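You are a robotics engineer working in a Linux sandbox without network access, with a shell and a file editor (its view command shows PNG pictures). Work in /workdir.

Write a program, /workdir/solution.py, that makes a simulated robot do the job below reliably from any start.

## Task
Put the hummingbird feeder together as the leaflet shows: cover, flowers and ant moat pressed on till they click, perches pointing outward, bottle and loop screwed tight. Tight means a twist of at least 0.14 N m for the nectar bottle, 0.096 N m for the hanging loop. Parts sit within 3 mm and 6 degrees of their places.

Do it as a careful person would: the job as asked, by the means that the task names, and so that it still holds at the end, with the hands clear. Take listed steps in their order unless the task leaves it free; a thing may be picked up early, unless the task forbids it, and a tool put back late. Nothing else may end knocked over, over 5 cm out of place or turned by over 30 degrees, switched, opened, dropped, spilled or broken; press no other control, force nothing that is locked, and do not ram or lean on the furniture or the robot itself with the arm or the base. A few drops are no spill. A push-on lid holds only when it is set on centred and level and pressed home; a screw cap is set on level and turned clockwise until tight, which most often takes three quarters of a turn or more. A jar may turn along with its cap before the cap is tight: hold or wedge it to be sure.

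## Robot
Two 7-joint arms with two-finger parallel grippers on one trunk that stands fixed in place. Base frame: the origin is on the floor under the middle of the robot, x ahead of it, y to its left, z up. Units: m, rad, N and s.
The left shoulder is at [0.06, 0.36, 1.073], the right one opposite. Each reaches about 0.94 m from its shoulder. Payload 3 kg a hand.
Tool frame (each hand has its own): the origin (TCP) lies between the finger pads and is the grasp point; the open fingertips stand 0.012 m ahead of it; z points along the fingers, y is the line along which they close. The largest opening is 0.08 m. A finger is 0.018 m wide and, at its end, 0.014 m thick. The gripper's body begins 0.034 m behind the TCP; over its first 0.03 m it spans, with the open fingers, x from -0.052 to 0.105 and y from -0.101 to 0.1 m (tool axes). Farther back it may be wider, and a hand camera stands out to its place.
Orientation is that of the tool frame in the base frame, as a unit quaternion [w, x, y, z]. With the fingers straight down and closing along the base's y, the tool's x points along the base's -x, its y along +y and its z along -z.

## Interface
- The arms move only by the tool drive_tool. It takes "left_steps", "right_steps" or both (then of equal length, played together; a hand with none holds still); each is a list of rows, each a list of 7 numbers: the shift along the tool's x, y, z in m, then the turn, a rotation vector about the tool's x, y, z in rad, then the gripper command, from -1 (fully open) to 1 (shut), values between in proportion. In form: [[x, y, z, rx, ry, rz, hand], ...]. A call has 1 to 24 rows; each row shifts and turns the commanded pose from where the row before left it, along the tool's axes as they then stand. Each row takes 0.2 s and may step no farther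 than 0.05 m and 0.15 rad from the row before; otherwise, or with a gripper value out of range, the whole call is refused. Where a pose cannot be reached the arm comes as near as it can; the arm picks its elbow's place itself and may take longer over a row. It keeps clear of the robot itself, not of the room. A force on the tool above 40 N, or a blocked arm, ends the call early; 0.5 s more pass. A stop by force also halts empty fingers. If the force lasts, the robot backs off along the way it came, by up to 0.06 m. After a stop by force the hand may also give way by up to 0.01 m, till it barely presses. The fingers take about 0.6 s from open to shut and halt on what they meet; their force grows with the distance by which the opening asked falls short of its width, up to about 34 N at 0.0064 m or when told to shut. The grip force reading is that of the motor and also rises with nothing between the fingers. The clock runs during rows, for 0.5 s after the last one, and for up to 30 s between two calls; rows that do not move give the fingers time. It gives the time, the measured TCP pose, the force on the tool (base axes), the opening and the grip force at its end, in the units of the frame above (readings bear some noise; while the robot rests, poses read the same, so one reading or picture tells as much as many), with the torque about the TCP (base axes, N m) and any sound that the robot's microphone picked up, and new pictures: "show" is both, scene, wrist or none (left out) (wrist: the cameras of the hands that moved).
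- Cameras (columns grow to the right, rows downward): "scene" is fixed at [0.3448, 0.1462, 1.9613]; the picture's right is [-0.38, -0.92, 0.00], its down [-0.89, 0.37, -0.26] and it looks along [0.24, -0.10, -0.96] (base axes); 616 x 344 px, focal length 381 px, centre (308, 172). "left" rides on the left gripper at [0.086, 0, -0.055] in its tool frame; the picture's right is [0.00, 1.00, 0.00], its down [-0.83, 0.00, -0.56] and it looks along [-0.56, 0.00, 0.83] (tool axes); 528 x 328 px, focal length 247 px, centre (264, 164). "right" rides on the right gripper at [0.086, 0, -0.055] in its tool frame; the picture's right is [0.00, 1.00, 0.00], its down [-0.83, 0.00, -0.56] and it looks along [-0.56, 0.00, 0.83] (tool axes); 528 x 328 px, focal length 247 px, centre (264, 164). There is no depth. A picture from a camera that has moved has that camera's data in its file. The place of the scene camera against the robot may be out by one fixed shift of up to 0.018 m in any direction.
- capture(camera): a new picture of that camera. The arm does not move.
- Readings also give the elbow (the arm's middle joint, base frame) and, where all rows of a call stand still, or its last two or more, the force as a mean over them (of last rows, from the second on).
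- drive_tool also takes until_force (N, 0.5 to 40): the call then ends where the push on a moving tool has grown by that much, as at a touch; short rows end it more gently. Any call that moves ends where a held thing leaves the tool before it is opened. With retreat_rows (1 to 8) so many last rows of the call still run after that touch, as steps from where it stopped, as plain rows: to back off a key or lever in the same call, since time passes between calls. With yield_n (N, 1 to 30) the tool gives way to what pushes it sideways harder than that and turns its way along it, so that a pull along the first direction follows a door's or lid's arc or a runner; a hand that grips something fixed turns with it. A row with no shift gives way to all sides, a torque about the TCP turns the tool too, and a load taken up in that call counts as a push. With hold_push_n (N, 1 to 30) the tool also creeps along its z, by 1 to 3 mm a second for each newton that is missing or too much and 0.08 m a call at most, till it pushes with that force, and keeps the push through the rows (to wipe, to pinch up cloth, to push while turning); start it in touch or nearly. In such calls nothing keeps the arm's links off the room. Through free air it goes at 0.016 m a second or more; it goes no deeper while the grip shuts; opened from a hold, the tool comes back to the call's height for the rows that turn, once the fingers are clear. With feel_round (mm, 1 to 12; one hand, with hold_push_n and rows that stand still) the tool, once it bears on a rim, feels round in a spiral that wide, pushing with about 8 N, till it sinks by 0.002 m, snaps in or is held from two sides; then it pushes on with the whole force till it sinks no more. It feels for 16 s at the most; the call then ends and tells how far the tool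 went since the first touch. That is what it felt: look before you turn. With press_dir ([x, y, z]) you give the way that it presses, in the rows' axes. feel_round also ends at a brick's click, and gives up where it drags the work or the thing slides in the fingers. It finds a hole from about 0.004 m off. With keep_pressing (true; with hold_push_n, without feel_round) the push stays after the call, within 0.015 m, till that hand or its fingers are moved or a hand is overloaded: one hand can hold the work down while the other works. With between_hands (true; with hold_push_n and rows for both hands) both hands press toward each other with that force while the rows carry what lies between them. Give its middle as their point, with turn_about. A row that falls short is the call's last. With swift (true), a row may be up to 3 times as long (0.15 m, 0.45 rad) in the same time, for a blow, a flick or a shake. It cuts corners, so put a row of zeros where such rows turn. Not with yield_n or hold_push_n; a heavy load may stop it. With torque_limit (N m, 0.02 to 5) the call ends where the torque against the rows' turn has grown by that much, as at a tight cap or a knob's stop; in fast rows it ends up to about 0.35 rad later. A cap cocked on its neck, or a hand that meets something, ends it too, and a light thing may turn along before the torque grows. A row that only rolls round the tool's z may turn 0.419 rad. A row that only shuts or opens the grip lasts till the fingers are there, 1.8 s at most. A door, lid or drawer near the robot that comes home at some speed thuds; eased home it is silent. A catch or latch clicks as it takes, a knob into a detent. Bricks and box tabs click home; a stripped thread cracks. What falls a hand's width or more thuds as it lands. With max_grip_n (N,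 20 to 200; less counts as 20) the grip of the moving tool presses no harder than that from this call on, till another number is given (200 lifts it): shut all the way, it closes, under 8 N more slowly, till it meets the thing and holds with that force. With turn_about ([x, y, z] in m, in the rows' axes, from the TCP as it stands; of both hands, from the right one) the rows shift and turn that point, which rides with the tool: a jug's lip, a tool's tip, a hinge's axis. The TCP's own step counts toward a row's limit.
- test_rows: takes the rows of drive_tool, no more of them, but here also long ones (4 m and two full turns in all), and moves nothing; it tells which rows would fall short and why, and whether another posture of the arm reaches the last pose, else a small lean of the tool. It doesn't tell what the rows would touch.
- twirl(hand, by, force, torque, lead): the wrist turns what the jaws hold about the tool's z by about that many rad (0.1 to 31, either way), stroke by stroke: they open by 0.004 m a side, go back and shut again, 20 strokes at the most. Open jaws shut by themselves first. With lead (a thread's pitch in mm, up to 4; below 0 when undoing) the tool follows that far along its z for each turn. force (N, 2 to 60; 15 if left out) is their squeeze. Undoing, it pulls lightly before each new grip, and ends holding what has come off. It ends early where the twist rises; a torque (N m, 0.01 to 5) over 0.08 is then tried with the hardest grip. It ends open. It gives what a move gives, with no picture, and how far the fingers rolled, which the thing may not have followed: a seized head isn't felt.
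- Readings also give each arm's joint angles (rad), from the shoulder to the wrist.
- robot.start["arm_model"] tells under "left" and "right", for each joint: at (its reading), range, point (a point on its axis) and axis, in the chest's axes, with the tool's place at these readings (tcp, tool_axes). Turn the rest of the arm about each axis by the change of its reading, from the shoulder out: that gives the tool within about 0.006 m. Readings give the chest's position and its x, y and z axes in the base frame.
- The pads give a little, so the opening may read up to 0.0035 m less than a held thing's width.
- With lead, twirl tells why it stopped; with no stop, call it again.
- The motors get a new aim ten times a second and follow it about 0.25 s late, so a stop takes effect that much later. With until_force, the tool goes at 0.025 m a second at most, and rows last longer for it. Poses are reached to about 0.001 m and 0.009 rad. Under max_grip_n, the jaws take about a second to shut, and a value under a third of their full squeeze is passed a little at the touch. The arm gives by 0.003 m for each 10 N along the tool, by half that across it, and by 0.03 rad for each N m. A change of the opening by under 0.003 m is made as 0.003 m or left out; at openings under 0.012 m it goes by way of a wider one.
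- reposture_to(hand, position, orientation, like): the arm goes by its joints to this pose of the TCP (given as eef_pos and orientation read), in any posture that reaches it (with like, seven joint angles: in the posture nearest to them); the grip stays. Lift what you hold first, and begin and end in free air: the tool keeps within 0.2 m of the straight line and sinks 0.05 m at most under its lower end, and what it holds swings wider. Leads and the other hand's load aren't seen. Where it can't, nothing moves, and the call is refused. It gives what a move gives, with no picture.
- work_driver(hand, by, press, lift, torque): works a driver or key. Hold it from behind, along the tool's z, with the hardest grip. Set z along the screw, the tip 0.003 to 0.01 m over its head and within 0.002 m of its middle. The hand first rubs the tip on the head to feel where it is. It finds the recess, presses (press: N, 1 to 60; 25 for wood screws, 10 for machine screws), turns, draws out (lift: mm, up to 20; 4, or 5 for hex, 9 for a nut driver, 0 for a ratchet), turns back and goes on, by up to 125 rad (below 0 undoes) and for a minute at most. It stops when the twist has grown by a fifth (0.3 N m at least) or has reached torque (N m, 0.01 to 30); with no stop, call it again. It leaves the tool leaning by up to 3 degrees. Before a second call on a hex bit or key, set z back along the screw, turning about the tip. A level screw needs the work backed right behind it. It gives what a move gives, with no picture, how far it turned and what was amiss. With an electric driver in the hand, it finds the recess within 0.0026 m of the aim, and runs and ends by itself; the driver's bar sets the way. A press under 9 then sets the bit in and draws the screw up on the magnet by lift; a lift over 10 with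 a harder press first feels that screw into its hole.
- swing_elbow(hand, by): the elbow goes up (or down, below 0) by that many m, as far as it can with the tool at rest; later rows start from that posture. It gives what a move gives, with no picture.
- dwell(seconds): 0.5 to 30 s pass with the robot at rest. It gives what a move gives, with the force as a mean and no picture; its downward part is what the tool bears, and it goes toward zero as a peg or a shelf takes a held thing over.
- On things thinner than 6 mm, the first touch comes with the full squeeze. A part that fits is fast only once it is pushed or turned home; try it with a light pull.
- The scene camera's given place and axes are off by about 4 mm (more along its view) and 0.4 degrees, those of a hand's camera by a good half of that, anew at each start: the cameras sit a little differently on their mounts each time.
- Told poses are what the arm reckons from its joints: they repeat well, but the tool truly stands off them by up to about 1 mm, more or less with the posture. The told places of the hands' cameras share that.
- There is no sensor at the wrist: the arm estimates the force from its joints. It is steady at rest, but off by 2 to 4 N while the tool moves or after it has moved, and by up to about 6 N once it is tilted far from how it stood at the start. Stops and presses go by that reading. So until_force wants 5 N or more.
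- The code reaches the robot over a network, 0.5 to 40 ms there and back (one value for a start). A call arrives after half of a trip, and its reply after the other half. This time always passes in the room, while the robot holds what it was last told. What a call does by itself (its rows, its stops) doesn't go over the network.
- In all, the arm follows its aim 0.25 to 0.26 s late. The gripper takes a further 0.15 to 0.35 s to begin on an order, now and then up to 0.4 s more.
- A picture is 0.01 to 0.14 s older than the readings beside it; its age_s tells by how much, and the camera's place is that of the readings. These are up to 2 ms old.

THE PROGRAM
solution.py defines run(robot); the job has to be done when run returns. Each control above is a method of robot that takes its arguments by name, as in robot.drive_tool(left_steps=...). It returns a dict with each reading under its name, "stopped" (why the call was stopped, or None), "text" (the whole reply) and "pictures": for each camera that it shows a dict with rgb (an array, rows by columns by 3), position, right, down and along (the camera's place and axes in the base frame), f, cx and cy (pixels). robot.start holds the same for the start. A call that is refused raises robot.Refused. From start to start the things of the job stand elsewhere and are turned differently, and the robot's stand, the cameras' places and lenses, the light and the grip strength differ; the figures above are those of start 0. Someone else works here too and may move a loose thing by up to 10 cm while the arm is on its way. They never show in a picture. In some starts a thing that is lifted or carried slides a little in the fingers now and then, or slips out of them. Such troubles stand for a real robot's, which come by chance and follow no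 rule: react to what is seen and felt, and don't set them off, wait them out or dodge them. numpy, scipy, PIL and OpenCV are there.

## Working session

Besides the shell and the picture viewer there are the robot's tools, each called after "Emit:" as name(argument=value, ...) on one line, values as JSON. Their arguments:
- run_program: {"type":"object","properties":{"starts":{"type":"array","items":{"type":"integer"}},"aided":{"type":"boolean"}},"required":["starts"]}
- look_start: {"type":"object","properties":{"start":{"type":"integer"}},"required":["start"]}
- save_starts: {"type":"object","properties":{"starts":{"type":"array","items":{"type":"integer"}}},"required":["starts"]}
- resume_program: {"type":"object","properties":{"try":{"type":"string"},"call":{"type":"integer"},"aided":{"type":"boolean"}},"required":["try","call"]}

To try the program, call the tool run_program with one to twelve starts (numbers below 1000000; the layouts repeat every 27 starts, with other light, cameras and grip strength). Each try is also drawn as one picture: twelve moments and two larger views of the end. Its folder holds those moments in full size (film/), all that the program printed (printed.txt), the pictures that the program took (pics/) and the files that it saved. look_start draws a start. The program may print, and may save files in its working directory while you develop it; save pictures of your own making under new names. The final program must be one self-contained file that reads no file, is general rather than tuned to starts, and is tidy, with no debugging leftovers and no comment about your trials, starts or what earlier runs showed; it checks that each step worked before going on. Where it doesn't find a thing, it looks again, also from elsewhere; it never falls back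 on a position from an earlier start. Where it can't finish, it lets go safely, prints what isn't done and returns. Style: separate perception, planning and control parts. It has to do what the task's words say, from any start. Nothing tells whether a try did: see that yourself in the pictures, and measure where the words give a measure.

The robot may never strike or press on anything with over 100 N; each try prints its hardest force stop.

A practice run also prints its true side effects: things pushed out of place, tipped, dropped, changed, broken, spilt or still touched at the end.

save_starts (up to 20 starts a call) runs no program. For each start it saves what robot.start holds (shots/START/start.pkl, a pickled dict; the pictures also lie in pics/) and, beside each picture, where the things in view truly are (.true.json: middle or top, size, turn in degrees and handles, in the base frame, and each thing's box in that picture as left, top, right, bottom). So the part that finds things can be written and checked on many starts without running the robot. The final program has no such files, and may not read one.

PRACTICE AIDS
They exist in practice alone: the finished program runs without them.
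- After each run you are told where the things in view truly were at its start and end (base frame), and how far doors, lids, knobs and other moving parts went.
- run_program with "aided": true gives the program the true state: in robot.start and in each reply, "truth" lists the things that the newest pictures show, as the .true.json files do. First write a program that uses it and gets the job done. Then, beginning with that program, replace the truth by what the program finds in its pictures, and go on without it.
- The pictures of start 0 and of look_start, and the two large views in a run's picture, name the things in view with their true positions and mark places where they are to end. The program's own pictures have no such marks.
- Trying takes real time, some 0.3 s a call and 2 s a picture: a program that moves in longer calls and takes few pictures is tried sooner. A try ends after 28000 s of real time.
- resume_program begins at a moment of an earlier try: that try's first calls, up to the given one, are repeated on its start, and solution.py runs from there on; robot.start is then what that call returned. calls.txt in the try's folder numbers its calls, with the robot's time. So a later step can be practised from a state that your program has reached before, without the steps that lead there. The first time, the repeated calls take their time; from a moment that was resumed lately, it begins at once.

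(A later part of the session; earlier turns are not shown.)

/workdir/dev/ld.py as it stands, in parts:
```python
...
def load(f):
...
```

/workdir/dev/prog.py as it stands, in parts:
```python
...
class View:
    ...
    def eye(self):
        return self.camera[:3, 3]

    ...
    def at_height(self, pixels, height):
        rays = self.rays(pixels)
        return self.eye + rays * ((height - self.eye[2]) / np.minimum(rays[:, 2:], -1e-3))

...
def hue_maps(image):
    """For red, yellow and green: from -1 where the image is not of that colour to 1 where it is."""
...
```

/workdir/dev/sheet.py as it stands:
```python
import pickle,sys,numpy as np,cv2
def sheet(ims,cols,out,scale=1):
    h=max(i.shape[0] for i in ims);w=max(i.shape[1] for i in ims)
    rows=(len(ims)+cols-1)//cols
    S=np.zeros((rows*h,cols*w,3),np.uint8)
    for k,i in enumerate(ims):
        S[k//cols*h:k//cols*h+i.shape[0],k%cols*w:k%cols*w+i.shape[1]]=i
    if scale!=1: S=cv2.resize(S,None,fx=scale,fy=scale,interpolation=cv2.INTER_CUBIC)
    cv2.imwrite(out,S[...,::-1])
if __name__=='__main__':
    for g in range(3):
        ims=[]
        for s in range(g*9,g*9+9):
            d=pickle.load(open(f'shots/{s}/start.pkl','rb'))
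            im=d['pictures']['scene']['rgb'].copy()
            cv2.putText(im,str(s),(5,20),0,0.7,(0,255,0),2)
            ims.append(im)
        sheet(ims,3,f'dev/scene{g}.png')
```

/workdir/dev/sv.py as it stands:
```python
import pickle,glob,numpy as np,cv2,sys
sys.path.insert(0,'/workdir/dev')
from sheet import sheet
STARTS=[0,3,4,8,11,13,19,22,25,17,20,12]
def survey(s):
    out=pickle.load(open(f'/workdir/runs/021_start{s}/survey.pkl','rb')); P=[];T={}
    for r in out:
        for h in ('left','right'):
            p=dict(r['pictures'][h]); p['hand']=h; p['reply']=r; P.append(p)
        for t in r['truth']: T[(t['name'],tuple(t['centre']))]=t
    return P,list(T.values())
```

```bash
cd /workdir/dev; cat src/30_planning.py
```

```text
# ======================================================================================
# Planning
# ======================================================================================

def tool_pose(point, facing, pitch=0, roll=0):
    """The tool pointing down with its camera toward an azimuth; a pitch raises the camera's side."""
    return frame(point) @ turn(Z, facing) @ turn(X, roll) @ turn(Y, -pitch) @ turn(X, 180)


def backed(pose, distance):
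    return pose @ frame(-distance * Z)


# ---------------------------------------------------------------- what an arm reaches

Posture = namedtuple("Posture", "stretch bend twist outward wrist elbow")


class Reach:
    """The geometry of an arm that holds its elbow up."""

    UPPER_ARM, FOREARM, WRIST_OFFSET, HAND = 0.3266, 0.3928, 0.088, 0.207
    FOREARM_DIP = math.radians(12.1)
    STRETCH = 0.712         # the most from the shoulder to the wrist
    CROSSING = 0.18         # how far a hand goes over to the other arm's side

    def __init__(self, start, side):
        model = start["arm_model"][side]
        self.side, self.sign = side, 1 if side == "left" else -1
        self.shoulder = np.add(start["chest position"], model["point"][0])
        way = -np.sign(np.dot(model["axis"][6], model["tool_axes"][2]))
        self.rolls = np.sort(way * np.degrees(model["range"][6])) + (12, -12)
        self.shunned = []   # poses at which something went wrong

    def posture(self, tip, pointing):
        flange = tip - self.HAND * pointing
        forearm = unit((flange - self.shoulder) * (1, 1, 0))
        for _ in range(4):
            outward = unit(forearm - (forearm @ pointing) * pointing)
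            wrist = flange - self.WRIST_OFFSET * outward
            span = wrist - self.shoulder
            stretch = math.hypot(*span)
            cosine = (self.FOREARM ** 2 + stretch ** 2 - self.UPPER_ARM ** 2) / (2 * self.FOREARM * stretch)
            pitch = math.asin(span[2] / stretch) - math.acos(min(cosine, 1))
            heading = polar(1, azimuth(span))
            forearm = heading * math.cos(pitch - self.FOREARM_DIP) + Z * math.sin(pitch - self.FOREARM_DIP)
        elbow = wrist - self.FOREARM * (heading * math.cos(pitch) + Z * math.sin(pitch))
        twist = angle_between(pointing - (pointing @ forearm) * forearm, forearm * forearm[2] - Z)
        steady = angle_between(outward, forearm - (forearm @ pointing) * pointing) < 8
        return Posture(stretch, angle_between(forearm, pointing) * steady, twist, outward, wrist, elbow)

    def roll(self, pose, posture=None):
        """The wrist's roll, anticlockwise seen from behind the tool and 0 with the camera toward the arm."""
        outward = (posture or self.posture(pose[:3, 3], pose[:3, 2])).outward
        roll = math.degrees(math.atan2(-outward @ pose[:3, 1], -outward @ pose[:3, 0]))
        return self.rolls.mean() + wrapped(roll - self.rolls.mean())

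    def strain(self, pose, posture=None):
        """A cost that grows toward the arm's limits and is infinite beyond them."""
        posture = posture or self.posture(pose[:3, 3], pose[:3, 2])
        roll = self.roll(pose, posture)
        spare_roll = min(roll - self.rolls[0], self.rolls[1] - roll)
        crossing = -self.sign * min(pose[1, 3], posture.wrist[1], key=lambda y: self.sign * y)
        if not (0.25 < posture.stretch < self.STRETCH and posture.bend > 12 and posture.twist < 125
                and spare_roll > 0 and crossing < self.CROSSING):
            return math.inf
        return (30 * max(posture.stretch - 0.685, 0) + 0.03 * max(20 - spare_roll, 0) + 0.03 * max(30 - posture.bend, 0)
                + 0.02 * max(posture.twist - 85, 0) + 3 * max(crossing - 0.05, 0)
                + sum(2 for other in self.shunned if within(pose, other, 0.02, 8)))

    def drawn_in(self, pose, height, radius):
        """The pose at no less than a height, moved toward the shoulder till it is within a radius and within reach."""
        pose = raised(pose, max(height - pose[2, 3], 0))
        inward = unit((self.shoulder - pose[:3, 3]) * (1, 1, 0))
        pose = shifted(pose, inward * max(apart(pose[:3, 3], self.shoulder) - radius, 0))
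        for _ in range(3):
            excess = self.posture(pose[:3, 3], pose[:3, 2]).stretch - self.STRETCH + 0.006
            pose = shifted(pose, inward * max(excess, 0))
        return pose

    def between(self, start, goal):
        """Poses from one to another, swinging about the shoulder and rolling within the wrist's range."""
        ends = []
        for pose in (start, goal):
            heading = azimuth(pose[:3, 3] - self.shoulder)
            ends.append([heading, apart(pose[:3, 3], self.shoulder), pose[2, 3], self.roll(pose),
                         *pose[:3, 2] @ turn(Z, heading)[:3, :3]])
        swing, _, _, roll = np.subtract(ends[1], ends[0])[:4]
        sweep = math.hypot(max(abs(swing + roll), abs(roll)), angle_between(start[:3, 2], goal[:3, 2]))
        count = math.ceil(max(np.linalg.norm(goal[:3, 3] - start[:3, 3]) / 0.042, sweep / 7.8, 1))
        path = []
        for heading, radius, height, roll, *pointing in np.linspace(*ends, count + 1)[1:-1]:
            tip = self.shoulder * (1, 1, 0) + polar(radius, heading) + height * Z
            pointing = unit(turn(Z, heading)[:3, :3] @ pointing)
            camera_side = turn(pointing, -roll)[:3, :3] @ -self.posture(tip, pointing).outward
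            path.append(frame(tip, np.c_[camera_side, np.cross(pointing, camera_side), pointing]))
        return path + [goal]

    def station(self, ahead, inward, up):
        """A pose with the fingers down and the camera looking ahead, given from the shoulder."""
        return tool_pose(self.shoulder + (ahead, -self.sign * inward, up), 180)


# ---------------------------------------------------------------- what is in the way

def box_distances(points, boxes):
    """The distance of each point from each box."""
    outside = np.abs(points - boxes.mean(axis=2)[:, None]) - np.ptp(boxes, axis=2)[:, None] / 2
    return np.sqrt((np.maximum(outside, 0) ** 2).sum(axis=2))


def box_bounds(pose, boxes):
    """The lowest and the highest coordinates of each box that rides with a pose."""
    middles, halves = moved(pose, boxes.mean(axis=2)), np.ptp(boxes, axis=2) / 2 @ np.abs(pose[:3, :3]).T
    return middles - halves, middles + halves


class Obstacles:
    """The top, the walls, the leaflet and some parts. Gaps are what is left beyond a safe margin."""

    RIGHT_ROOM, LEFT_ROOM = 0.15, 0.45      # beyond the ends of the top

    def __init__(self, top, parts):
        clouds = [top.leaflet_cloud, *(moved(part.pose, part.kind.cloud) for part in parts)]
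        self.top, self.points = top, np.vstack(clouds)
        self.margins = np.where(np.arange(len(self.points)) < len(clouds[0]), 0.003, 0.001)
        self.tall = self.points[self.points[:, 2] > top.height + 0.06]

    def gaps(self, pose, posture, boxes):
        """The gaps of a hand made of boxes: to the things and walls, and to the top."""
        margins = np.where(np.arange(len(boxes)) < 4, 0.0005, 0.003)
        local = (self.points - pose[:3, 3]) @ pose[:3, :3]
        near = ((local > boxes[..., 0].min(axis=0) - 0.03) & (local < boxes[..., 1].max(axis=0) + 0.03)).all(axis=1)
        gap = (box_distances(local[near], boxes) - self.margins[near] - margins[:, None]).min(initial=0.03)

        low, high = box_bounds(inverse(self.top.pose) @ pose, boxes)
        low, high = (low - margins[:, None]).min(axis=0), (high + margins[:, None]).max(axis=0)
        gap = min(gap, self.top.size[0] + Top.WALL_GAP - 0.002 - high[0], low[1] + self.RIGHT_ROOM,
                  self.top.size[1] + self.LEFT_ROOM - high[1])

        axle = 0.07 * np.cross(pose[:3, 2], posture.outward)
        for a, b, radius in ((posture.wrist - axle, posture.wrist + axle, 0.065), (posture.wrist, posture.elbow, 0.08)):
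            along = np.clip((self.tall - a) @ (b - a) / ((b - a) @ (b - a)), 0, 1)
            gap = min(gap, np.linalg.norm(self.tall - a - along[:, None] * (b - a), axis=1).min() - radius)
        return gap, low[2]

    def cost(self, reach, poses, opening):
        """The cost of the worst of some poses of a hand; infinite if one is out of reach or touches something."""
        postures, strain, tightness = [], 0, 0
        for pose in poses:
            postures.append(reach.posture(pose[:3, 3], pose[:3, 2]))
            strain = max(strain, reach.strain(pose, postures[-1]))
            if strain == math.inf:
                return strain
        boxes = gripper_boxes(opening)
        for pose, posture in zip(poses, postures):
            gap, floor_gap = self.gaps(pose, posture, boxes)
            if min(gap, floor_gap) < 0:
                return math.inf
            tightness = max(tightness, 200 * (0.007 - gap))
        return strain + tightness

    def route(self, reach, start, goal, boxes, laden=False):
        """A way between two poses, as low as will do, and over the top if the hand is laden."""
        def gap(pose):
            return min(self.gaps(pose, reach.posture(pose[:3, 3], pose[:3, 2]), boxes))

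        def passable(pose, room):
            distances = [np.linalg.norm(pose[:3, 3] - end[:3, 3]) for end in (start, goal)]
            needed = min(room, *(end_gap + 5 * room * distance for end_gap, distance in zip(end_gaps, distances)))
            return (min(distances) < 0.04 or reach.strain(pose) < math.inf) and gap(pose) > needed - 0.002

        end_gaps = gap(start), gap(goal)
        least_inset = min(0.035, *(self.top.inset(end[:3, 3]) - 0.005 for end in (start, goal)))
        level = max(start[2, 3], goal[2, 3])
        ways = [[]] + [[reach.drawn_in(end, level + rise, radius) for end in (start, goal)] for radius, rise in sorted(
            itertools.product((1, 0.75, 0.67, 0.6, 0.5), (0, 0.03, 0.07, 0.12, 0.18, 0.25)), key=lambda way: way[1] - 0.25 * way[0])]
        for room, over_top in [(0.02, True), (0.01, True)] * laden + [(0.02, False), (0.002, False)]:
            for corners in ways:
                path = []
                for a, b in itertools.pairwise([start, *corners, goal]):
                    if not np.allclose(a, b, atol=1e-4):
                        path += reach.between(a, b) + [b]       # a pose that comes twice keeps the corner from being cut
                if all(self.top.inset(pose[:3, 3]) > least_inset for pose in path if over_top) and all(
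                        passable(pose, room) for pose in path):
                    return path[:-1]
        raise Trouble("there is no clear way for the arm")


# ---------------------------------------------------------------- grasps

# The tool's pose is in the part's frame. Only grasps that fit are used to put a part into the feeder.
Grasp = namedtuple("Grasp", "pose opening width cost fits")

# Where a part is gripped as it lies: the point between the pads, the azimuths of the camera, the width there,
# and the least height of the fingertips. A low point is held by the pads' lower corner, so far off their middle.
Hold = namedtuple("Hold", "point facings width tip_height rolls fitting_pitches cost corner",
                  defaults=[(0,), (), 0, 0])
PITCHES, SLIGHT_PITCHES = (0, 10, -10, 20, -20, 30, -27, 38, -33, 46), (0, 10, -10, 20, -20)
ROUND_ROLLS = (0, 15, -15, 28, -28, 38, -38)
HOLDS = {
    BASE: [Hold(polar(0.0603, angle) + 0.021 * Z, (angle - 90, angle + 90), 0.004, 0.012, (0,), PITCHES)
           for angle in range(0, 360, 15) if 25 < angle % 90 < 65],
    PERCH: [Hold((0.001, 0, 0.012), (0,), 0.0138, 0.0025, (0, 14, -14), SLIGHT_PITCHES),
            Hold((0.001, 0, 0.012), (180,), 0.0138, 0.0025, (0, 14, -14), SLIGHT_PITCHES, cost=0.3),
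            Hold((0, 0, 0.013), (90, 270), 0.0138, 0.0062, (0, 12, -12), cost=1),
            Hold((0, 0, 0.012), (22, 158, 202, 338), 0.018, 0.0062, cost=2.5),
            Hold((0, 0, 0.013), (68, 112, 248, 292), 0.018, 0.0062, cost=3)],
    COVER: [Hold(0.021 * Z, range(45, 360, 90), 0.0489, 0.014, (0,), SLIGHT_PITCHES)],
    FLOWER: [Hold(0.0132 * Z, range(18, 360, 36), 0.0258, 0.0035, (0,), SLIGHT_PITCHES)],
    BOTTLE: [Hold((0.024, 0, 0.0277), (0,), 0.0546, 0.003, ROUND_ROLLS, (-27, -20, -10)),
             Hold((0.024, 0, 0.0277), (180,), 0.0546, 0.003, ROUND_ROLLS, cost=0.5),
             Hold((0, 0, 0.0277), (0, 180), 0.0546, 0.003, ROUND_ROLLS),
             Hold((-0.019, 0, 0.0277), (0, 180), 0.0546, 0.003, ROUND_ROLLS, cost=0.4),
             Hold((-0.048, 0, 0.0277), (0, 180), 0.042, 0.003, ROUND_ROLLS, cost=1)],
    MOAT: [Hold(0.02 * Z, range(0, 360, 20), 0.0513, 0.006, (0,), SLIGHT_PITCHES)],
    LOOP: [Hold((0.0062, 0, 0.0064), (0,), 0.0276, 0.0014, (0,), (-20,), corner=0.003),
           Hold((0.0062, 0, 0.0064), (180,), 0.0276, 0.0014, corner=0.003),
           Hold((-0.0005, 0, 0.0038), (90, 270), 0.04, 0.001, cost=2, corner=0.006)],
    TIPPED_FLOWER: [Hold((0.005, 0, 0.012), (0, 180), 0.0258, 0.002),
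                    Hold(0.011 * Z, (90, 270), 0.017, 0.002, cost=1)],
    UPTURNED_FLOWER: [Hold(0.009 * Z, range(0, 360, 24), 0.0176, 0.004, corner=0.005)]}

# For a fallen part: the lean from upright below which it topples onto its next side when it is let go.
TOPPLING_LEANS = {TIPPED_FLOWER: 22, UPTURNED_FLOWER: 108}


@cache
def grasps(kind):
    """All grasps of a kind, the cheapest first, each as deep as the top and the part itself allow."""
    found, cloud = [], moved(kind.rest, kind.cloud)
    for hold in HOLDS[kind]:
        for facing, pitch, roll in itertools.product(hold.facings, PITCHES, hold.rolls):
            opening = hold.width + (0.011 if roll else 0.015)
            boxes = gripper_boxes(opening)
            pose = tool_pose(hold.point, facing, pitch, roll) @ frame(hold.corner * np.sign(pitch) * X)
            lows = box_bounds(pose, boxes)[0][:, 2]
            back = max((max(hold.tip_height - lows[:2].min(), 0.0045 - lows[2:].min())) / -pose[2, 2], -0.002)
            while back < 0.0105 and box_distances(moved(inverse(backed(pose, back)), cloud), boxes[4:7]).min() < 0.002:
                back += 0.002
            if back < 0.0105:
                fits = pitch in hold.fitting_pitches and abs(roll) <= 15 * (kind is BOTTLE)
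                cost = hold.cost + 0.03 * abs(pitch + 20 * (fits and kind in (BOTTLE, LOOP))) + 0.05 * abs(roll)
                found.append(Grasp(inverse(kind.rest) @ backed(pose, back), opening, hold.width, cost, fits))
    return sorted(found, key=lambda grasp: grasp.cost)


# The grip from above for screwing: the height of the TCP over the part's origin, the opening and the width.
TopGrip = namedtuple("TopGrip", "height opening width")
TOP_GRIPS = {BOTTLE: TopGrip(0.090, 0.075, 0.0546), LOOP: TopGrip(RING_HEIGHT + 0.003, 0.045, 0.006)}


# ---------------------------------------------------------------- what to move where

Move = namedtuple("Move", "cost part reach grasp goal seated")


class Planner:
    STANDOFF = 0.075        # back along the tool, where a part is looked at before it is picked
    HOVER = 0.055           # over a place, where it is looked at before a part is put there
    SITE_RADIUS = 0.112     # that the feeder needs, with its perches
    SITE_REACH = 0.745      # from a shoulder, within which the arm can do every step

    def __init__(self, scene, reaches):
        self.scene, self.reaches = scene, reaches

    def obstacles(self, *leaving_out):
        return Obstacles(self.scene.top, self.scene.others(*leaving_out))

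    def free_seats(self, kind):
        scene = self.scene
        if kind is BASE:    # its tabs square to the edges of the top
            return [frame(scene.site, scene.top.pose[:3, :3]) @ turn(Z, angle) for angle in range(0, 360, 90)]
        poses = [scene.fitted(JOINTS[kind].onto)[0].pose @ seat for seat in seats(kind)]
        return [pose for pose in poses if all(apart(pose[:3, 3], part.position) > 0.02 for part in scene.fitted(kind))]

    def serving(self, site):
        return [reach for reach in self.reaches if apart(site, reach.shoulder) < self.SITE_REACH
                and reach.sign * site[1] > TAB_RADIUS + 0.01 - Reach.CROSSING]

    def crowding(self, site, margin):
        return [part for part in self.scene.loose if part.kind is not BASE and np.linalg.norm(
            (moved(part.pose, part.kind.cloud[::5]) - site)[:, :2], axis=1).min() < self.SITE_RADIUS + margin]

    def choose_site(self):
        """The place for the feeder that asks for the fewest parts to be moved aside or passed between the arms."""
        top = self.scene.top

        def cost(site):
            reaches, crowding = self.serving(site), self.crowding(site, 0.01)
            passed = [part for part in self.scene.loose if part not in crowding and not any(
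                apart(part.middle, reach.shoulder) < 0.85 and reach.sign * part.middle[1] > -Reach.CROSSING
                for reach in reaches)]
            return (len(crowding) + len(passed) + 20 * max(0.135 - top.leaflet_gap(site), 0)
                    + 20 * max(0.11 - top.inset(site), 0)
                    + sum(15 * max(apart(site, reach.shoulder) - 0.69, 0) for reach in reaches) / len(reaches))

        sites = top.grid(0.01)
        sites = sites[(top.inset(sites) > 0.086) & (top.leaflet_gap(sites) > self.SITE_RADIUS)]
        tried = []
        for site in sorted((site for site in sites if self.serving(site)), key=cost):
            if len(tried) < 12 and all(apart(site, other) > 0.035 for other in tried):
                tried.append(site)
                if self.works_out(site):
                    return site
        if not tried:
            raise Trouble("there is no room for the feeder within reach")
        return tried[0]

    def works_out(self, site):
        """Plays the whole job through in thought."""
        scene = Scene(self.scene.top)
        scene.site, scene.loose = site, [Part(part.kind, part.pose) for part in self.scene.loose]
        planner, spare_moves = Planner(scene, self.reaches), 14
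        try:
            for kind in KINDS:
                while scene.lying(kind) and spare_moves:
                    move = planner.next_move(kind)
                    move.part.pose = move.goal
                    if move.seated:
                        scene.count_in(move.part)
                    else:
                        spare_moves -= 1
        except Trouble:
            return False
        return not scene.loose

    def pick_cost(self, obstacles, reach, pose, grasp):
        tool = pose @ grasp.pose
        poses = [tool, raised(tool, 0.02), *(backed(tool, distance) for distance in (0.015, 0.04, self.STANDOFF))]
        return obstacles.cost(reach, poses, grasp.opening)

    def place_cost(self, obstacles, reach, pose, grasp):
        tool = pose @ grasp.pose
        poses = [tool, raised(tool, self.HOVER), raised(tool, 0.02), backed(tool, 0.02), backed(tool, 0.05)]
        return obstacles.cost(reach, poses, grasp.opening)

    def picks(self, part, obstacles, choice, most):
        """The cheapest ways for each arm to pick a part: cost, arm, grasp."""
        picks = []
        for reach in self.reaches:
            costs = ((grasp.cost + self.pick_cost(obstacles, reach, part.pose, grasp), reach, grasp) for grasp in choice)
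            picks += itertools.islice((pick for pick in costs if pick[0] < math.inf), most)
        return sorted(picks, key=lambda pick: pick[0])

    def best_move(self, part, obstacles, picks, goals, seated):
        best = Move(math.inf, part, None, None, None, seated)
        for cost, reach, grasp in picks:
            for goal in goals if cost + 0.15 < best.cost else ():
                total = cost + self.place_cost(obstacles, reach, goal, grasp)
                if total < best.cost:
                    best = Move(total, part, reach, grasp, goal, seated)
        return best

    def seating(self, part):
        """The best way to take a part straight to a seat."""
        obstacles = self.obstacles(part)
        picks = self.picks(part, obstacles, [grasp for grasp in grasps(part.kind) if grasp.fits], 14)
        return self.best_move(part, obstacles, picks, self.free_seats(part.kind), True)

    def free_spots(self, part, spare=0):
        """Places where a part can lie with some room to spare, the roomiest and handiest first."""
        scene, top, radius = self.scene, self.scene.top, part.kind.radius + spare
        spots = top.grid(0.015)
        rooms = [top.inset(spots) + 0.2 * radius, top.leaflet_gap(spots) - 0.012,
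                 np.linalg.norm(spots - scene.site, axis=1) - self.SITE_RADIUS - 0.005]
        rooms += [KDTree(moved(other.pose, other.kind.cloud)[:, :2]).query(spots[:, :2])[0]
                  for other in scene.loose if other is not part]
        room = np.min(rooms, axis=0) - radius
        far = np.min([np.linalg.norm((spots - reach.shoulder)[:, :2], axis=1)
                      for reach in self.serving(scene.site) or self.reaches], axis=0)
        costs = 40 * np.maximum(0.04 - room, 0) + 8 * np.maximum(far - 0.7, 0) + np.linalg.norm(spots - part.middle, axis=1)
        return [spots[k] for k in np.argsort(costs) if room[k] > 0.01]

    def takers(self, part, obstacles):
        """The arms and easy grasps that can bring a part to a free seat, as far as that can be told yet."""
        reaches = self.serving(self.scene.site) or self.reaches
        if part.kind in TOPPLING_LEANS:
            return [(reach, grasp) for grasp in grasps(part.kind) for reach in self.reaches
                    if (part.kind.rest @ grasp.pose)[2, 0] > 0.7 and grasp.cost < 2]
        takers = [(reach, grasp) for grasp in grasps(part.kind) for reach in reaches if grasp.fits and grasp.cost < 0.7]
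        if part.kind is not BASE and self.scene.fitted(JOINTS[part.kind].onto):
            goals = self.free_seats(part.kind)
            takers = ((reach, grasp) for reach, grasp in takers
                      if any(self.place_cost(obstacles, reach, goal, grasp) < math.inf for goal in goals))
        return list(itertools.islice(takers, 24))

    def relocation(self, part, away_from=()):
        """The best way to lay a part where it is out of the way and easy to take to its seat."""
        obstacles, kind = self.obstacles(part), part.kind
        picks, takers = self.picks(part, obstacles, grasps(kind), 6), self.takers(part, obstacles)
        best, tried = Move(math.inf, part, None, None, None, False), 0
        for spot in self.free_spots(part) if picks and takers else ():
            if any(apart(spot, other.middle) < kind.radius + 0.12 for other in away_from) or not any(
                    apart(spot, reach.shoulder) < 0.84 and reach.sign * spot[1] > -Reach.CROSSING for _, reach, _ in picks):
                continue
            for angle in range(0, 360, 30):
                goal = frame(spot) @ turn(Z, angle) @ kind.rest
                move = self.best_move(part, obstacles, picks, [goal], False)
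                if move.cost + 0.1 < best.cost:
                    later = next((cost for reach, grasp in takers
                                  if (cost := self.pick_cost(obstacles, reach, goal, grasp)) < 1.5), math.inf)
                    best = min(best, move._replace(cost=move.cost + later), key=lambda move: move.cost)
            tried += 1
            if best.cost < picks[0][0] + 0.3 * tried or tried > 60:
                break
        return best

    def righting(self, part):
        """The best way to tip a fallen part over, about the line between the pads, toward lying as it should."""
        obstacles, kind = self.obstacles(part), part.kind
        best, spots = Move(math.inf, part, None, None, None, False), self.free_spots(part, 0.02)[:40:4]
        for grasp in grasps(kind):
            for pitch in (52, 46, -27):
                pose = tool_pose((0, 0, 0), 0, pitch) @ inverse(grasp.pose)
                lean = angle_between(pose[:3, 2], Z)
                if lean > TOPPLING_LEANS[kind]:
                    continue
                lowest = min(moved(pose, kind.points)[:, 2].min(),
                             box_bounds(pose @ grasp.pose, gripper_boxes(grasp.opening))[0][:, 2].min() - 0.0045)
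                goals = [frame(spot - lowest * Z) @ turn(Z, angle) @ pose for spot in spots for angle in range(0, 360, 45)]
                picks = [(cost + 0.06 * lean, *pick) for cost, *pick in self.picks(part, obstacles, [grasp], 1)]
                best = min(best, self.best_move(part, obstacles, picks, goals, False), key=lambda move: move.cost)
        return best

    def moves(self, kind):
        """Moves toward seating a part of this kind, from the most direct on; some may be impossible."""
        crowding = self.crowding(self.scene.site, -0.003 if self.scene.feeder else 0.004)
        parts = crowding or self.scene.lying(kind)
        yield from (self.righting(part) for part in parts if part.kind in TOPPLING_LEANS)
        if not crowding:
            yield min(map(self.seating, parts), key=lambda move: move.cost)
        yield from map(self.relocation, parts)
        for part in parts:
            for other in sorted(self.scene.loose, key=lambda other: apart(other.middle, part.middle)):
                if other is not part and apart(other.middle, part.middle) < other.kind.radius + 0.14 and self.picks(
                        part, self.obstacles(part, other), grasps(part.kind), 1):
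                    yield self.relocation(other, away_from=[part])

    def next_move(self, kind):
        for move in self.moves(kind):
            if move.cost < math.inf:
                return move
        raise Trouble(f"no arm can get the {kind.name} to its place")

    def allows(self, move):
        """Whether a planned move is still possible."""
        obstacles = self.obstacles(move.part)
        return (self.pick_cost(obstacles, move.reach, move.part.pose, move.grasp)
                + self.place_cost(obstacles, move.reach, move.goal, move.grasp)) < math.inf

    def viewpoints(self, reach, part):
        """Poses from which the camera sees a part from several sides, slants and distances."""
        obstacles, poses = self.obstacles(), []
        toward_arm = azimuth(reach.shoulder - part.position)
        for roll, pitch, distance in ((-80, 0, 0.17), (-80, -30, 0.2), (0, 0, 0.26), (0, 25, 0.17), (80, 25, 0.22),
                                      (80, -30, 0.17), (165, 0, 0.17), (165, -25, 0.22)):
            choice = [tool_pose(part.middle, toward_arm - reach.sign * roll, pitch + lean) @ frame(-CAMERA - further * CAMERA_AIM)
                      for further in (distance, distance + 0.05) for lean in (0, 12, -12)]
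            poses += itertools.islice((pose for pose in choice if obstacles.cost(
                reach, [pose, raised(pose, -0.015)], FULL_OPENING) < 1), 1)
        return poses

    def screwing(self, part, preferred):
        """The arm and the tool's first pose for half a turn of a standing part."""
        obstacles, grip, best = self.obstacles(part), TOP_GRIPS[part.kind], (math.inf, None, None)
        facings = azimuth(part.pose[:3, 0]) + np.arange(0, 360, 180 if part.kind is LOOP else 20)
        for reach, facing in itertools.product(self.reaches, facings):
            tool = tool_pose(part.position + grip.height * Z, facing)
            stroke = [turned(tool, -angle) for angle in range(0, 181, 20)]
            cost = obstacles.cost(reach, stroke + [raised(tool, 0.035)], grip.opening) + (reach is not preferred)
            if cost < best[0] and reach.roll(stroke[-1]) < reach.roll(tool):
                best = cost, reach, tool
        if best[0] == math.inf:
            raise Trouble(f"no arm can turn the {part.kind.name}")
        return best[1:]
```

```bash
cd /workdir/dev; cp -r src src_bak2; cat x4.py; cat build.py; cat ed.py; cat lg.py; cat ld.py; cat verdict.py; ls ../runs | tail -30
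```

```text
def run(robot):
    side = min(('left', 'right'), key=lambda h: robot.start[h + '_eef_pos'][2])
    arm = Arm(robot, side); arm.opening = opening = arm.width; home = arm.pose
    def show(tag):
        r = robot.capture(camera=side)
        T = [t for t in r['truth'] if 'base' in t['name']]
        print(tag, 'w %.4f' % arm.width, ((arm.pose - home)[:3, 3] * 1e3).round(1), 'F', arm.reading[side + '_wrist_force'], (arm.reading['stopped'] or '')[30:90], [(t['centre'], t['tilt'], t['yaw']) for t in T])
    print(arm.pose.round(3)); show('start')
    for up in (0.004, 0.002, 0.0, 0.004, 0.0, -0.001):
        arm.follow([raised(home, up)], exact=True)
        arm.set_opening(0); show('up %.3f shut' % up); arm.set_opening(0); show('   again')
        arm.set_opening(opening)
import glob,sys,base64
src=''.join(open(f).read() for f in sorted(glob.glob('/workdir/dev/src/*.py')))
open('/workdir/dev/prog.py','w').write(src.rstrip()+'\n')
if len(sys.argv)>1:
    tail=open(sys.argv[1]).read() if sys.argv[1]!='final' else ''
    if len(sys.argv)>2: tail=tail.replace('RESUME = None','RESUME = %r'%base64.b64encode(open(sys.argv[2],'rb').read()))
    open('/workdir/solution.py','w').write(src.rstrip()+'\n'+tail)
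def sub(path, old, new, count=1):
    path='/workdir/dev/'+path; s=open(path).read()
    assert s.count(old)>=1, ('missing', path, old[:60])
    assert count!=1 or s.count(old)==1, ('ambiguous', path, old[:60])
    open(path,'w').write(s.replace(old,new))
def between(path, start, end, new):
    """replace from start up to (not including) end"""
    path='/workdir/dev/'+path; s=open(path).read()
    assert s.count(start)==1, ('start', s.count(start), start[:60]); i=s.index(start); j=s.index(end,i+len(start)) if end else len(s)
    open(path,'w').write(s[:i]+new+s[j:])
import sys,re
run,a,b=sys.argv[1],int(sys.argv[2]),int(sys.argv[3])
for l in open(f'/workdir/runs/{run}/log.txt'):
    n=int(l[1:l.index(']')])
    if a<=n<=b and 'advance' not in l: print(re.sub(r' +',' ',l.rstrip())[:170])
import sys,glob,pickle,time; sys.path.insert(0,'/workdir/dev')
from prog import *
from sheet import sheet
K={k.name+'#'*i:v for k in KINDS for i,v in enumerate(k.variants)}
def load(f):
    objs,truth=pickle.load(open(f,'rb')); out=[]; scene=None
    for o in objs:
        if isinstance(o,tuple) and o[0]=='scene':
            scene=Scene(Top(*o[1])); scene.loose=[Part(K[n],p) for n,p in o[2]]; scene.feeder=[Part(K[n],p) for n,p in o[3]]; scene.site=o[4]; o=scene
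        elif isinstance(o,tuple) and o[0]=='view':
            v=View(cv2.imdecode(o[7],1),o[2],o[3]+0.5,o[4],o[5]); v.white=o[6]; o=v
        elif isinstance(o,tuple) and o[0]=='part':
            o=next(p for p in scene.loose+scene.feeder if p.kind is K[o[1]] and np.allclose(p.pose,o[2]))
        out.append(o)
    return out,truth
def overlay(v,parts,scale=2):
    im=cv2.resize(v.rgb,None,fx=scale,fy=scale,interpolation=cv2.INTER_CUBIC); im=(255*(im/255.)**0.75).astype(np.uint8)
    for p in parts:
        solids=p.solids()
        for col in {s.colour for s in solids if s.sharp}:
            try: _,px,_=outline(v,[s for s in solids if s.colour==col])
            except Exception: continue
            for q in (px*scale+(scale-1)/2).round().astype(int)[::2]:
                if 0<=q[0]<im.shape[1] and 0<=q[1]<im.shape[0]: im[q[1],q[0]]=(0,255,255)
    return im
if __name__=='__main__':
    run=sys.argv[1]; ims=[]; scale=2 if len(sys.argv)<5 else 1
    for n in sys.argv[2:]:
        for f in sorted(glob.glob(f'/workdir/runs/{run}/d{int(n):04d}_*.pkl'))[-1:]:
            o,t=load(f); ims+=[overlay(v,o[0].feeder+o[0].loose,scale) for v in o if isinstance(v,View)]
    sheet(ims,1 if scale==2 and len(ims)<3 else 2,'/workdir/dev/a.png',1 if len(ims)<7 else 0.5 if scale==2 else 1)
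"""usage: verdict.py RUN...  short account of tries from their logs"""
import sys,glob,re
for run in sys.argv[1:]:
    for d in sorted(glob.glob(f'/workdir/runs/{run}*')):
        try: L=open(d+'/log.txt').read().split('\n')
        except OSError: continue
        moves=' '.join('%s%s%s'%(m[1][0].upper(),m[2][:3],'>' if m[3]=='seat' else '~') for l in L if (m:=re.search(r'MOVE (\w+) (\w+) (\w+)',l)))
        print(d.split('/')[-1],moves,'| held',sum(' held ' in l for l in L))
        last=None
        for l in L:
            if ('!' in l and ' advance' not in l) or 'DONE' in l or 'GAVE' in l or ('text' in l and l.count('snap')==0) or 'elbow' in l:
                key=l.split(']',1)[1][:14]
                if key!=last: print('    ',l[:210])
                last=key
021_start25
021_start3
021_start4
021_start8
022_start8
023_start8
024_start0
025_start0
026_start1
026_start2
026_start3
026_start4
027_start4
028_start3
029_start1
029_start2
029_start3
029_start4
030_start1
030_start11
030_start12
030_start13
030_start3
030_start4
030_start6
030_start7
030_start8
030_start9
031_start6
032_start12
```

```bash
cd /workdir/dev; ls *.py; cat tail.py; cat ../runs/031_start6/printed.txt | head -40; cat ../runs/032_start12/printed.txt | head -40
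```

```text
build.py
caps.py
crop.py
ed.py
fit0.py
h1.py
h2.py
h3.py
ld.py
lg.py
lib0.py
lib1.py
m1.py
m2.py
m3.py
m4.py
m5.py
o1.py
prog.py
r1.py
sheet.py
sv.py
t1.py
t2.py
t3.py
t4.py
t5.py
t6.py
t7.py
t8.py
tab.py
tail.py
v1.py
v2.py
v3.py
v4.py
v5.py
v6.py
verdict.py
x1.py
x2.py
x3.py
x3full.py
x4.py


# ---- development logging
import pickle, time, base64, traceback
LOG = dict(calls=0, job=None, truth=[], n=0, t0=time.time())
RESUME = None
def P(*a):
    line = ' '.join(map(str, ('[%d]' % LOG['calls'], *a)))
    with open('log.txt', 'a') as f: f.write(line + '\n')
    if a[0].startswith(('DONE', 'GAVE', 'not clear')): print(line)
class Spy:
    def __init__(s, robot): s.r = robot; s.start = robot.start; s.Refused = robot.Refused
    def __getattr__(s, name):
        def call(**k):
            r = getattr(s.r, name)(**k); LOG['calls'] += 1
            if name == 'capture':
                LOG['truth'] = r.get('truth', []); LOG['n'] += 1
            else:
                extra = [l[:170] for l in r['text'].split('\n') if not l.startswith(('clock', 'left_', 'right_', 'chest', 'left joints', 'right joints')) and 'changed by as much' not in l and not l.startswith('stops so far')]
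                if extra: P('   text', extra)
                for h in ('left', 'right'):
                    if h + '_steps' in k and LOG['job']:
                        arm = LOG['job'].arms[h]; w, *xyz = r[h + '_orientation']; R = Rotation.from_quat([*xyz, w]).as_matrix()
                        e = arm.reach.posture(np.array(r[h + '_eef_pos']), R[:, 2]).elbow - r[h + '_elbow']
                        if np.linalg.norm(e) > 0.12: P('   elbow off', h, e.round(2))
            return r
        return call
def truth_error(part):
    T = [t for t in LOG['truth'] if part.kind.name in t['name']]
    if not T: return ''
    c = moved(part.pose, (part.kind.points.min(0) + part.kind.points.max(0)) / 2)
    t = min(T, key=lambda t: np.linalg.norm(c - t['centre']))
    ref = part.pose[:3, 0] if part.pose[2, 2] > 0.8 else part.footing[:3, 0]
    yaw = t['yaw'] + {FLOWER: -90, BOTTLE: 180, LOOP: -90 if part.pose[2, 2] < 0.8 else 0}.get(part.kind, 0)
    return 'err %s yaw %.1f tilt %.0f/%d' % (((c - t['centre']) * 1e3).round(1), wrapped(azimuth(ref) - yaw, 90 if part.kind is COVER else part.kind.symmetry or 1), angle_between(part.pose[:3, 2], Z), t['tilt'])
_fit = fit_outlines
def fit_outlines(views, parts, others, pivot, *a, **k):
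    f = _fit(views, parts, others, pivot, *a, **k); LOG.setdefault('fits', []).append('%.2f/%d' % (f.support, f.points)); return f
def fits(): return ' '.join(LOG.pop('fits', [])[-3:])
def dump(tag, *objects):
    out = []
    for o in objects:
        if isinstance(o, View): o = ('view', LOG['n'], o.focal, o.centre, o.camera, o.fingers, o.white, cv2.imencode('.png', o.rgb)[1])
        elif isinstance(o, Part): o = ('part', kn(o.kind), o.pose)
        elif isinstance(o, Scene): o = ('scene', (o.top.pose, *o.top.size, o.top.leaflet), [(kn(p.kind), p.pose) for p in o.loose], [(p.kind.name, p.pose) for p in o.feeder], o.site)
        out.append(o)
    pickle.dump((out, LOG['truth']), open('d%04d_%s.pkl' % (LOG['calls'], tag), 'wb'))
def wrap(cls, name, before=None, after=None):
    f = getattr(cls, name); static = isinstance(cls.__dict__[name], staticmethod)
    def g(*a, **k):
        if before: before(*a, **k)
        try: r = f(*a, **k)
        except Trouble as e: P('  !', name, e, fits()); raise
        if after: after(r, *a, **k)
        return r
    setattr(cls, name, staticmethod(g) if static else g)
def kn(k): return k.name + '#' * k.variants.index(k)
def state(job):
    s = job.scene
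    return dict(top=(s.top.pose, *s.top.size, s.top.leaflet), loose=[(kn(p.kind), p.pose) for p in s.loose], feeder=[(p.kind.name, p.pose) for p in s.feeder], site=s.site,
                arms={h: (a.opening, a.calibrated, a.mount, a.offset) for h, a in job.arms.items()}, active=job.active and job.active.side,
                screwed=job.screwed, tight=[p.kind.name for p in job.tight], calls=LOG['calls'])
wrap(Job, 'advance', lambda job: pickle.dump(state(job), open('s%04d.pkl' % LOG['calls'], 'wb')))
wrap(Job, 'carry_out', lambda job, m: P('MOVE', m.reach.side, kn(m.part.kind), 'seat' if m.seated else 'lay', 'cost %.1f' % m.cost, m.part.middle[:2].round(3), '->', m.goal[:2, 3].round(3), 'pitch %.0f' % angle_between((m.part.pose @ m.grasp.pose)[:3, 2], -Z), 't%.0f' % (time.time() - LOG['t0'])))
wrap(Job, 'calibrate', None, lambda r, job, arm: P(' calib', arm.side, arm.calibrated, (arm.mount[:3, 3] * 1e3).round(1), (rotation_vector(arm.mount[:3, :3]) * 1e3).round(1), 'top %.4f' % (job.scene.top.height - arm.offset[2]), fits()))
wrap(Scene, 'take_stock', lambda s, views: dump('stock', s, *views), lambda r, s, views: P(' stock', 'top %.3f' % s.top.height, ' '.join('%s%s' % (p.kind.name[:3], p.middle[:2].round(2)) for p in s.loose), fits()[:0]))
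wrap(Scene, 'measure', lambda s, v, p: dump('measure', s, v, p), lambda r, s, v, p: P(' measure', kn(p.kind), truth_error(p), fits()))
wrap(Scene, 'measure_feeder', lambda s, v, g, held=(): dump('feeder', s, v, g, *held), lambda r, s, v, g, held=(): P(' feeder', g.kind.name, 'turn %.1f' % r, g.position.round(4), truth_error(g), fits()))
wrap(Scene, 'confirm', None, lambda r, s, v, p: P(' confirm', truth_error(p), 'rel %.1f' % wrapped(azimuth(p.pose[:3, 0]) - azimuth(s.feeder[0].pose[:3, 0]), 90), fits()))
def _held0(job, view):
    arm, part, grasp, _ = job.load; LOG['g'] = grasp.pose; part.pose = arm.pose @ inverse(grasp.pose); dump('held', job.scene, view, part, arm.pose)
def _held1(r, job, view):
    c = inverse(job.load.grasp.pose) @ LOG['g']
    P(' held', (c[:3, 3] * 1e3).round(1), np.degrees(rotation_vector(c[:3, :3])).round(1), 'w', job.load.arm.width, truth_error(job.load.part), fits())
wrap(Job, 'check_load', _held0, _held1)
wrap(Arm, 'press', None, lambda r, arm, h, f: P('  press', f, '%.1f' % (r * 1e3), arm.clicked))
wrap(Arm, 'search', None, lambda r, arm: P('  search', 'z %.4f' % arm.pose[2, 3], arm.clicked))
wrap(Arm, 'screw', None, lambda r, arm, a, p: P('  screw', a, 'z %.4f' % arm.pose[2, 3], 'F', arm.bearing))
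def run(robot):
    job = LOG['job'] = Job(Spy(robot))
    if RESUME:
        d = pickle.loads(base64.b64decode(RESUME)); K = {kn(v): v for k in KINDS for v in k.variants}; s = job.scene = Scene(Top(*d['top'])); LOG['calls'] = d['calls']
        s.loose, s.feeder, s.site = [Part(K[n], p) for n, p in d['loose']], [Part(K[n], p) for n, p in d['feeder']], d['site']
        job.planner = Planner(s, [a.reach for a in job.arms.values()]); job.active = job.arms.get(d['active'])
        for h, a in job.arms.items(): a.opening, a.calibrated, a.mount, a.offset = d['arms'][h]
        job.screwed = d['screwed']; job.tight = [p for p in s.feeder if p.kind.name in d['tight']]
        real = job.survey, job.planner.choose_site
        def once(): job.survey = real[0]
        job.survey = once; job.planner.choose_site = lambda: s.site
    try:
        job.assemble(); P('DONE setbacks', job.setbacks, 't%.0f' % (time.time() - LOG['t0']))
    except Trouble as trouble:
        P('GAVE UP', trouble)
        try: job.let_go()
        except Trouble as e: P('not clear', e)
[[-0.594 -0.781  0.192  0.665]
 [-0.804  0.577 -0.143  0.083]
 [ 0.001 -0.24  -0.971  0.903]
 [ 0.     0.     0.     1.   ]]
start w 0.0246 [0.6646 0.0826 0.903 ] F [1.2, 1.2, -0.2] None [('feeder perch', [0.659, 0.073, 0.893], 0, -127.0)]
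0.0211 w 0.0208 [0.6646 0.0826 0.903 ] F [1.3, 1.1, -0.2] None [('feeder perch', [0.659, 0.073, 0.893], 0, -127.0)]
0.0176 w 0.0176 [0.6646 0.0826 0.903 ] F [1.2, 1.0, -0.1] None [('feeder perch', [0.659, 0.073, 0.893], 0, -127.0)]
0.0141 w 0.0141 [0.6647 0.0825 0.9034] F [1.2, 1.4, 1.5] None [('feeder perch', [0.659, 0.072, 0.896], 15, -128.0)]
0.0106 w 0.0138 [0.6646 0.0826 0.9034] F [1.0, 1.6, 0.2] None [('feeder perch', [0.659, 0.072, 0.896], 15, -128.0)]
0.0071 w 0.0134 [0.6646 0.0826 0.9034] F [1.1, 1.6, 0.0] None [('feeder perch', [0.659, 0.072, 0.896], 15, -128.0)]
0.0036 w 0.0134 [0.6646 0.0826 0.9034] F [1.0, 1.7, 0.0] None [('feeder perch', [0.659, 0.072, 0.896], 15, -128.0)]
shut w 0.0134 [0.6646 0.0826 0.9034] F [1.0, 1.7, -0.1] None [('feeder perch', [0.659, 0.072, 0.896], 15, -128.0)]
[[ 0.518 -0.856 -0.002  0.707]
 [-0.856 -0.518  0.005 -0.256]
 [-0.005 -0.002 -1.     0.908]
 [ 0.     0.     0.     1.   ]]
start w 0.0189 [0. 0. 0.] F [-1.0, -0.1, -0.9]  [([0.655, -0.288, 0.898], 0, 91.0)]
up 0.004 shut w 0.0018 [-0.3 -0.2  4.8] F [-1.4, 0.5, -0.4]  [([0.654, -0.285, 0.898], 0, 88.0)]
   again w 0.0018 [-0.3 -0.2  4.8] F [-1.5, 0.6, -0.2]  [([0.654, -0.285, 0.898], 0, 88.0)]
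up 0.002 shut w 0.0018 [-0.5 -0.3  3.5] F [-2.6, 1.3, 3.8]  [([0.654, -0.285, 0.898], 0, 87.0)]
   again w 0.0018 [-0.6 -0.3  3.5] F [-1.1, 1.5, 1.5]  [([0.654, -0.286, 0.898], 0, 87.0)]
up 0.000 shut w 0.0044 [ 0.4 -0.4  0.7] F [1.0, 1.0, -0.1]  [([0.656, -0.285, 0.898], 0, 88.0)]
   again w 0.0044 [ 0.2 -0.4  0.6] F [1.2, 1.1, 0.0]  [([0.656, -0.285, 0.898], 0, 88.0)]
up 0.004 shut w 0.0018 [ 0.4 -0.5  3.4] F [0.8, 1.9, -0.7]  [([0.655, -0.286, 0.898], 0, 88.0)]
   again w 0.0018 [ 0.4 -0.4  3.4] F [0.8, 1.9, -0.7]  [([0.655, -0.286, 0.898], 0, 88.0)]
up 0.000 shut w 0.0046 [-0.5  0.4  0.4] F [1.5, 0.8, 2.0]  [([0.656, -0.285, 0.898], 0, 88.0)]
   again w 0.0046 [-0.5  0.3  0.3] F [1.7, 0.7, 1.8]  [([0.656, -0.285, 0.898], 0, 88.0)]
up -0.001 shut w 0.0053 [ 0.2 -0.2  0. ] F [0.7, 0.2, -1.0]  [([0.656, -0.284, 0.898], 0, 87.0)]
   again w 0.0053 [ 0.2 -0.2 -0.1] F [0.4, 0.2, -0.8]  [([0.656, -0.284, 0.898], 0, 87.0)]
```

```bash
cd /workdir/dev; cat t1.py; cat t8.py; ls ../runs/*/d*_stock.pkl | wc -l; ls ../runs/030_start8; ls ../runs | head -70 | tr '\n' ' '
```

```text
import sys,time; sys.path.insert(0,'/workdir/dev')
from sv import *
from prog import *
def mkview(p,r=None,h=None):
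    r=r or p['reply']; h=h or p['hand']; q=r[h+'_orientation']
    tool=frame(r[h+'_eef_pos'],Rotation.from_quat([*q[1:],q[0]]).as_matrix())
    return View(p['rgb'],p['f'],(p['cx'],p['cy']),frame(p['position'],np.c_[p['right'],p['down'],p['along']]),[moved(tool,s) for s in finger_shapes(r[h+'_width'])])
def truth_foot(t):
    k=[k for k in KINDS if k.name in t['name']]
    if not k: return None
    k=k[0]; c=np.array(t['centre']); yaw=t['yaw']
    if k is PERCH: c=c-polar(0.011,yaw)
    if k is FLOWER: yaw-=90
    if k is BOTTLE: yaw+=180
    if k is LOOP: yaw-=90
    return k,c,yaw
def report(parts,T):
    out=[]
    for t in T:
        a=truth_foot(t)
        if not a: continue
        k,c,yaw=a; cand=[p for p in parts if p.kind is k]
        if not cand: out.append(k.name+':MISSING'); continue
        p=min(cand,key=lambda p:apart(p.footing[:3,3],c)); f=p.footing
        out.append('%s:%.0f,%.0f'%(k.name[:3],1000*apart(f[:3,3],c),wrapped(azimuth(f[:3,0])-yaw,k.symmetry) if k.symmetry else 0))
    return ' '.join(sorted(out))
if __name__=='__main__':
  for s in STARTS:
    P,T=survey(s); V=[mkview(p) for p in P]; L=np.array([t for t in T if 'leaflet' in t['name']][0]['centre']); t0=time.time()
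    top=find_top(V); t1=time.time()
    if 0: print(s,'h %.4f'%top.height,'yaw %.1f'%azimuth(top.pose[:3,0]),'corner',np.round(top.pose[:2,3]-L[:2],3),'size',np.round(top.size,3),'leaf',np.round(top.leaflet[:3,:2]-L[:2],3).ravel(),'%.1fs'%(t1-t0))
    S=[]
    for v in V: v.balance_on(top); S+=Plan(v,top).sightings()
    parts=merge(S,{k:k.count for k in KINDS}); print(s,len(S),np.round(sorted([x.weight for x in S if x.kind is BOTTLE])[::-1][:6],1),report(parts,T),'%.1fs'%(time.time()-t1))
from t1 import *
import prog
for s in STARTS:
    P,T=survey(s); V=[mkview(p) for p in P]; top=find_top(V); S=[]
    for v in V: v.balance_on(top); S+=Plan(v,top).sightings()
    parts=merge(S,{k:k.count+1 for k in KINDS}); out=[]
    for k in KINDS:
        w=[sum(x.weight for x in S if x.kind.colour==k.colour and apart(Part(x.kind,x.pose).middle,p.middle)<max(0.02,0.7*k.radius)) for p in parts if p.kind is k]
        out.append('%s %.1f|%s'%(k.name[:3],min(w[:k.count]),'%.1f'%w[-1] if len(w)>k.count else '-'))
    L=np.array([t for t in T if 'leaflet' in t['name']][0]['centre'])
    print(s,' '.join(out),'leaf',((top.leaflet[:2,1]-L[1])*1e3).round(),flush=True)
96
calls.txt
d0017_stock.pkl
d0035_stock.pkl
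film
film.png
log.txt
pics
printed.txt
solution.py
002_start1 004_start0 005_start0 006_start0 007_start0 008_start0 009_start0 010_start0 011_start0 012_start0 013_start0 014_start0 015_start0 016_start0 017_start0 018_start0 019_start0 020_start0 021_start0 021_start11 021_start12 021_start13 021_start17 021_start19 021_start20 021_start22 021_start25 021_start3 021_start4 021_start8 022_start8 023_start8 024_start0 025_start0 026_start1 026_start2 026_start3 026_start4 027_start4 028_start3 029_start1 029_start2 029_start3 029_start4 030_start1 030_start11 030_start12 030_start13 030_start3 030_start4 030_start6 030_start7 030_start8 030_start9 031_start6 032_start12 
```

```bash
cd /workdir/dev; cat sv.py; cat > c1.py <<'EOF'
from ld import *
import matplotlib
EOF
python -c "import matplotlib" 2>&1 | tail -1
cat > c1.py <<'EOF'
from ld import *
o,t=load('/workdir/runs/030_start8/d0017_stock.pkl'); views=[v for v in o if isinstance(v,View)]
for v in views: v.white=np.median(v.rgb[::4, ::4].reshape(-1, 3), axis=0); v.__dict__.pop('balanced',None)
ims=[]; specks=[]
for view in views:
    maps = hue_maps(view.balanced)
    mask = ((maps["yellow"] > 0) | (maps["green"] > 0)) & ~view.finger_mask
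    _, _, stats, centres = cv2.connectedComponentsWithStats(mask.astype(np.uint8))
    s=centres[1:][stats[1:, cv2.CC_STAT_AREA] > 25]; specks.append(s); im=view.rgb.copy()
    for p in s: cv2.circle(im,tuple(p.round().astype(int).tolist()),8,(255,0,255),1)
    ims.append(im)
sheet(ims,3,'a.png',1)
heights = np.arange(0.5, min(view.eye[2] for view in views) - 0.15, 0.002); votes=np.zeros(len(heights))
for k, height in enumerate(heights):
    points = [view.at_height(pixels, height) for view, pixels in zip(views, specks)]
    for a, b in itertools.combinations(points, 2):
        votes[k] += np.exp(-((a[:, None] - b) ** 2).sum(axis=2) / 0.006 ** 2).sum()
print([(round(h,3),round(v,1)) for h,v in zip(heights,votes) if v>3])
EOF
python c1.py | sed 's/np.float64//g'
```

```text
import pickle,glob,numpy as np,cv2,sys
sys.path.insert(0,'/workdir/dev')
from sheet import sheet
STARTS=[0,3,4,8,11,13,19,22,25,17,20,12]
def survey(s):
    out=pickle.load(open(f'/workdir/runs/021_start{s}/survey.pkl','rb')); P=[];T={}
    for r in out:
        for h in ('left','right'):
            p=dict(r['pictures'][h]); p['hand']=h; p['reply']=r; P.append(p)
        for t in r['truth']: T[(t['name'],tuple(t['centre']))]=t
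    return P,list(T.values())
ModuleNotFoundError: No module named 'matplotlib'
[((0.888), (4.2)), ((0.89), (6.3)), ((0.892), (8.7)), ((0.894), (11.0)), ((0.896), (12.4)), ((0.898), (11.9)), ((0.9), (10.2)), ((0.902), (8.0)), ((0.904), (5.6)), ((0.906), (3.6)), ((0.924), (4.1)), ((0.926), (6.6)), ((0.928), (9.7)), ((0.93), (12.5)), ((0.932), (12.4)), ((0.934), (9.5)), ((0.936), (6.2)), ((0.938), (3.7)), ((1.004), (3.0)), ((1.006), (4.0)), ((1.008), (4.3)), ((1.01), (3.7)), ((1.04), (4.8)), ((1.042), (4.6))]
```

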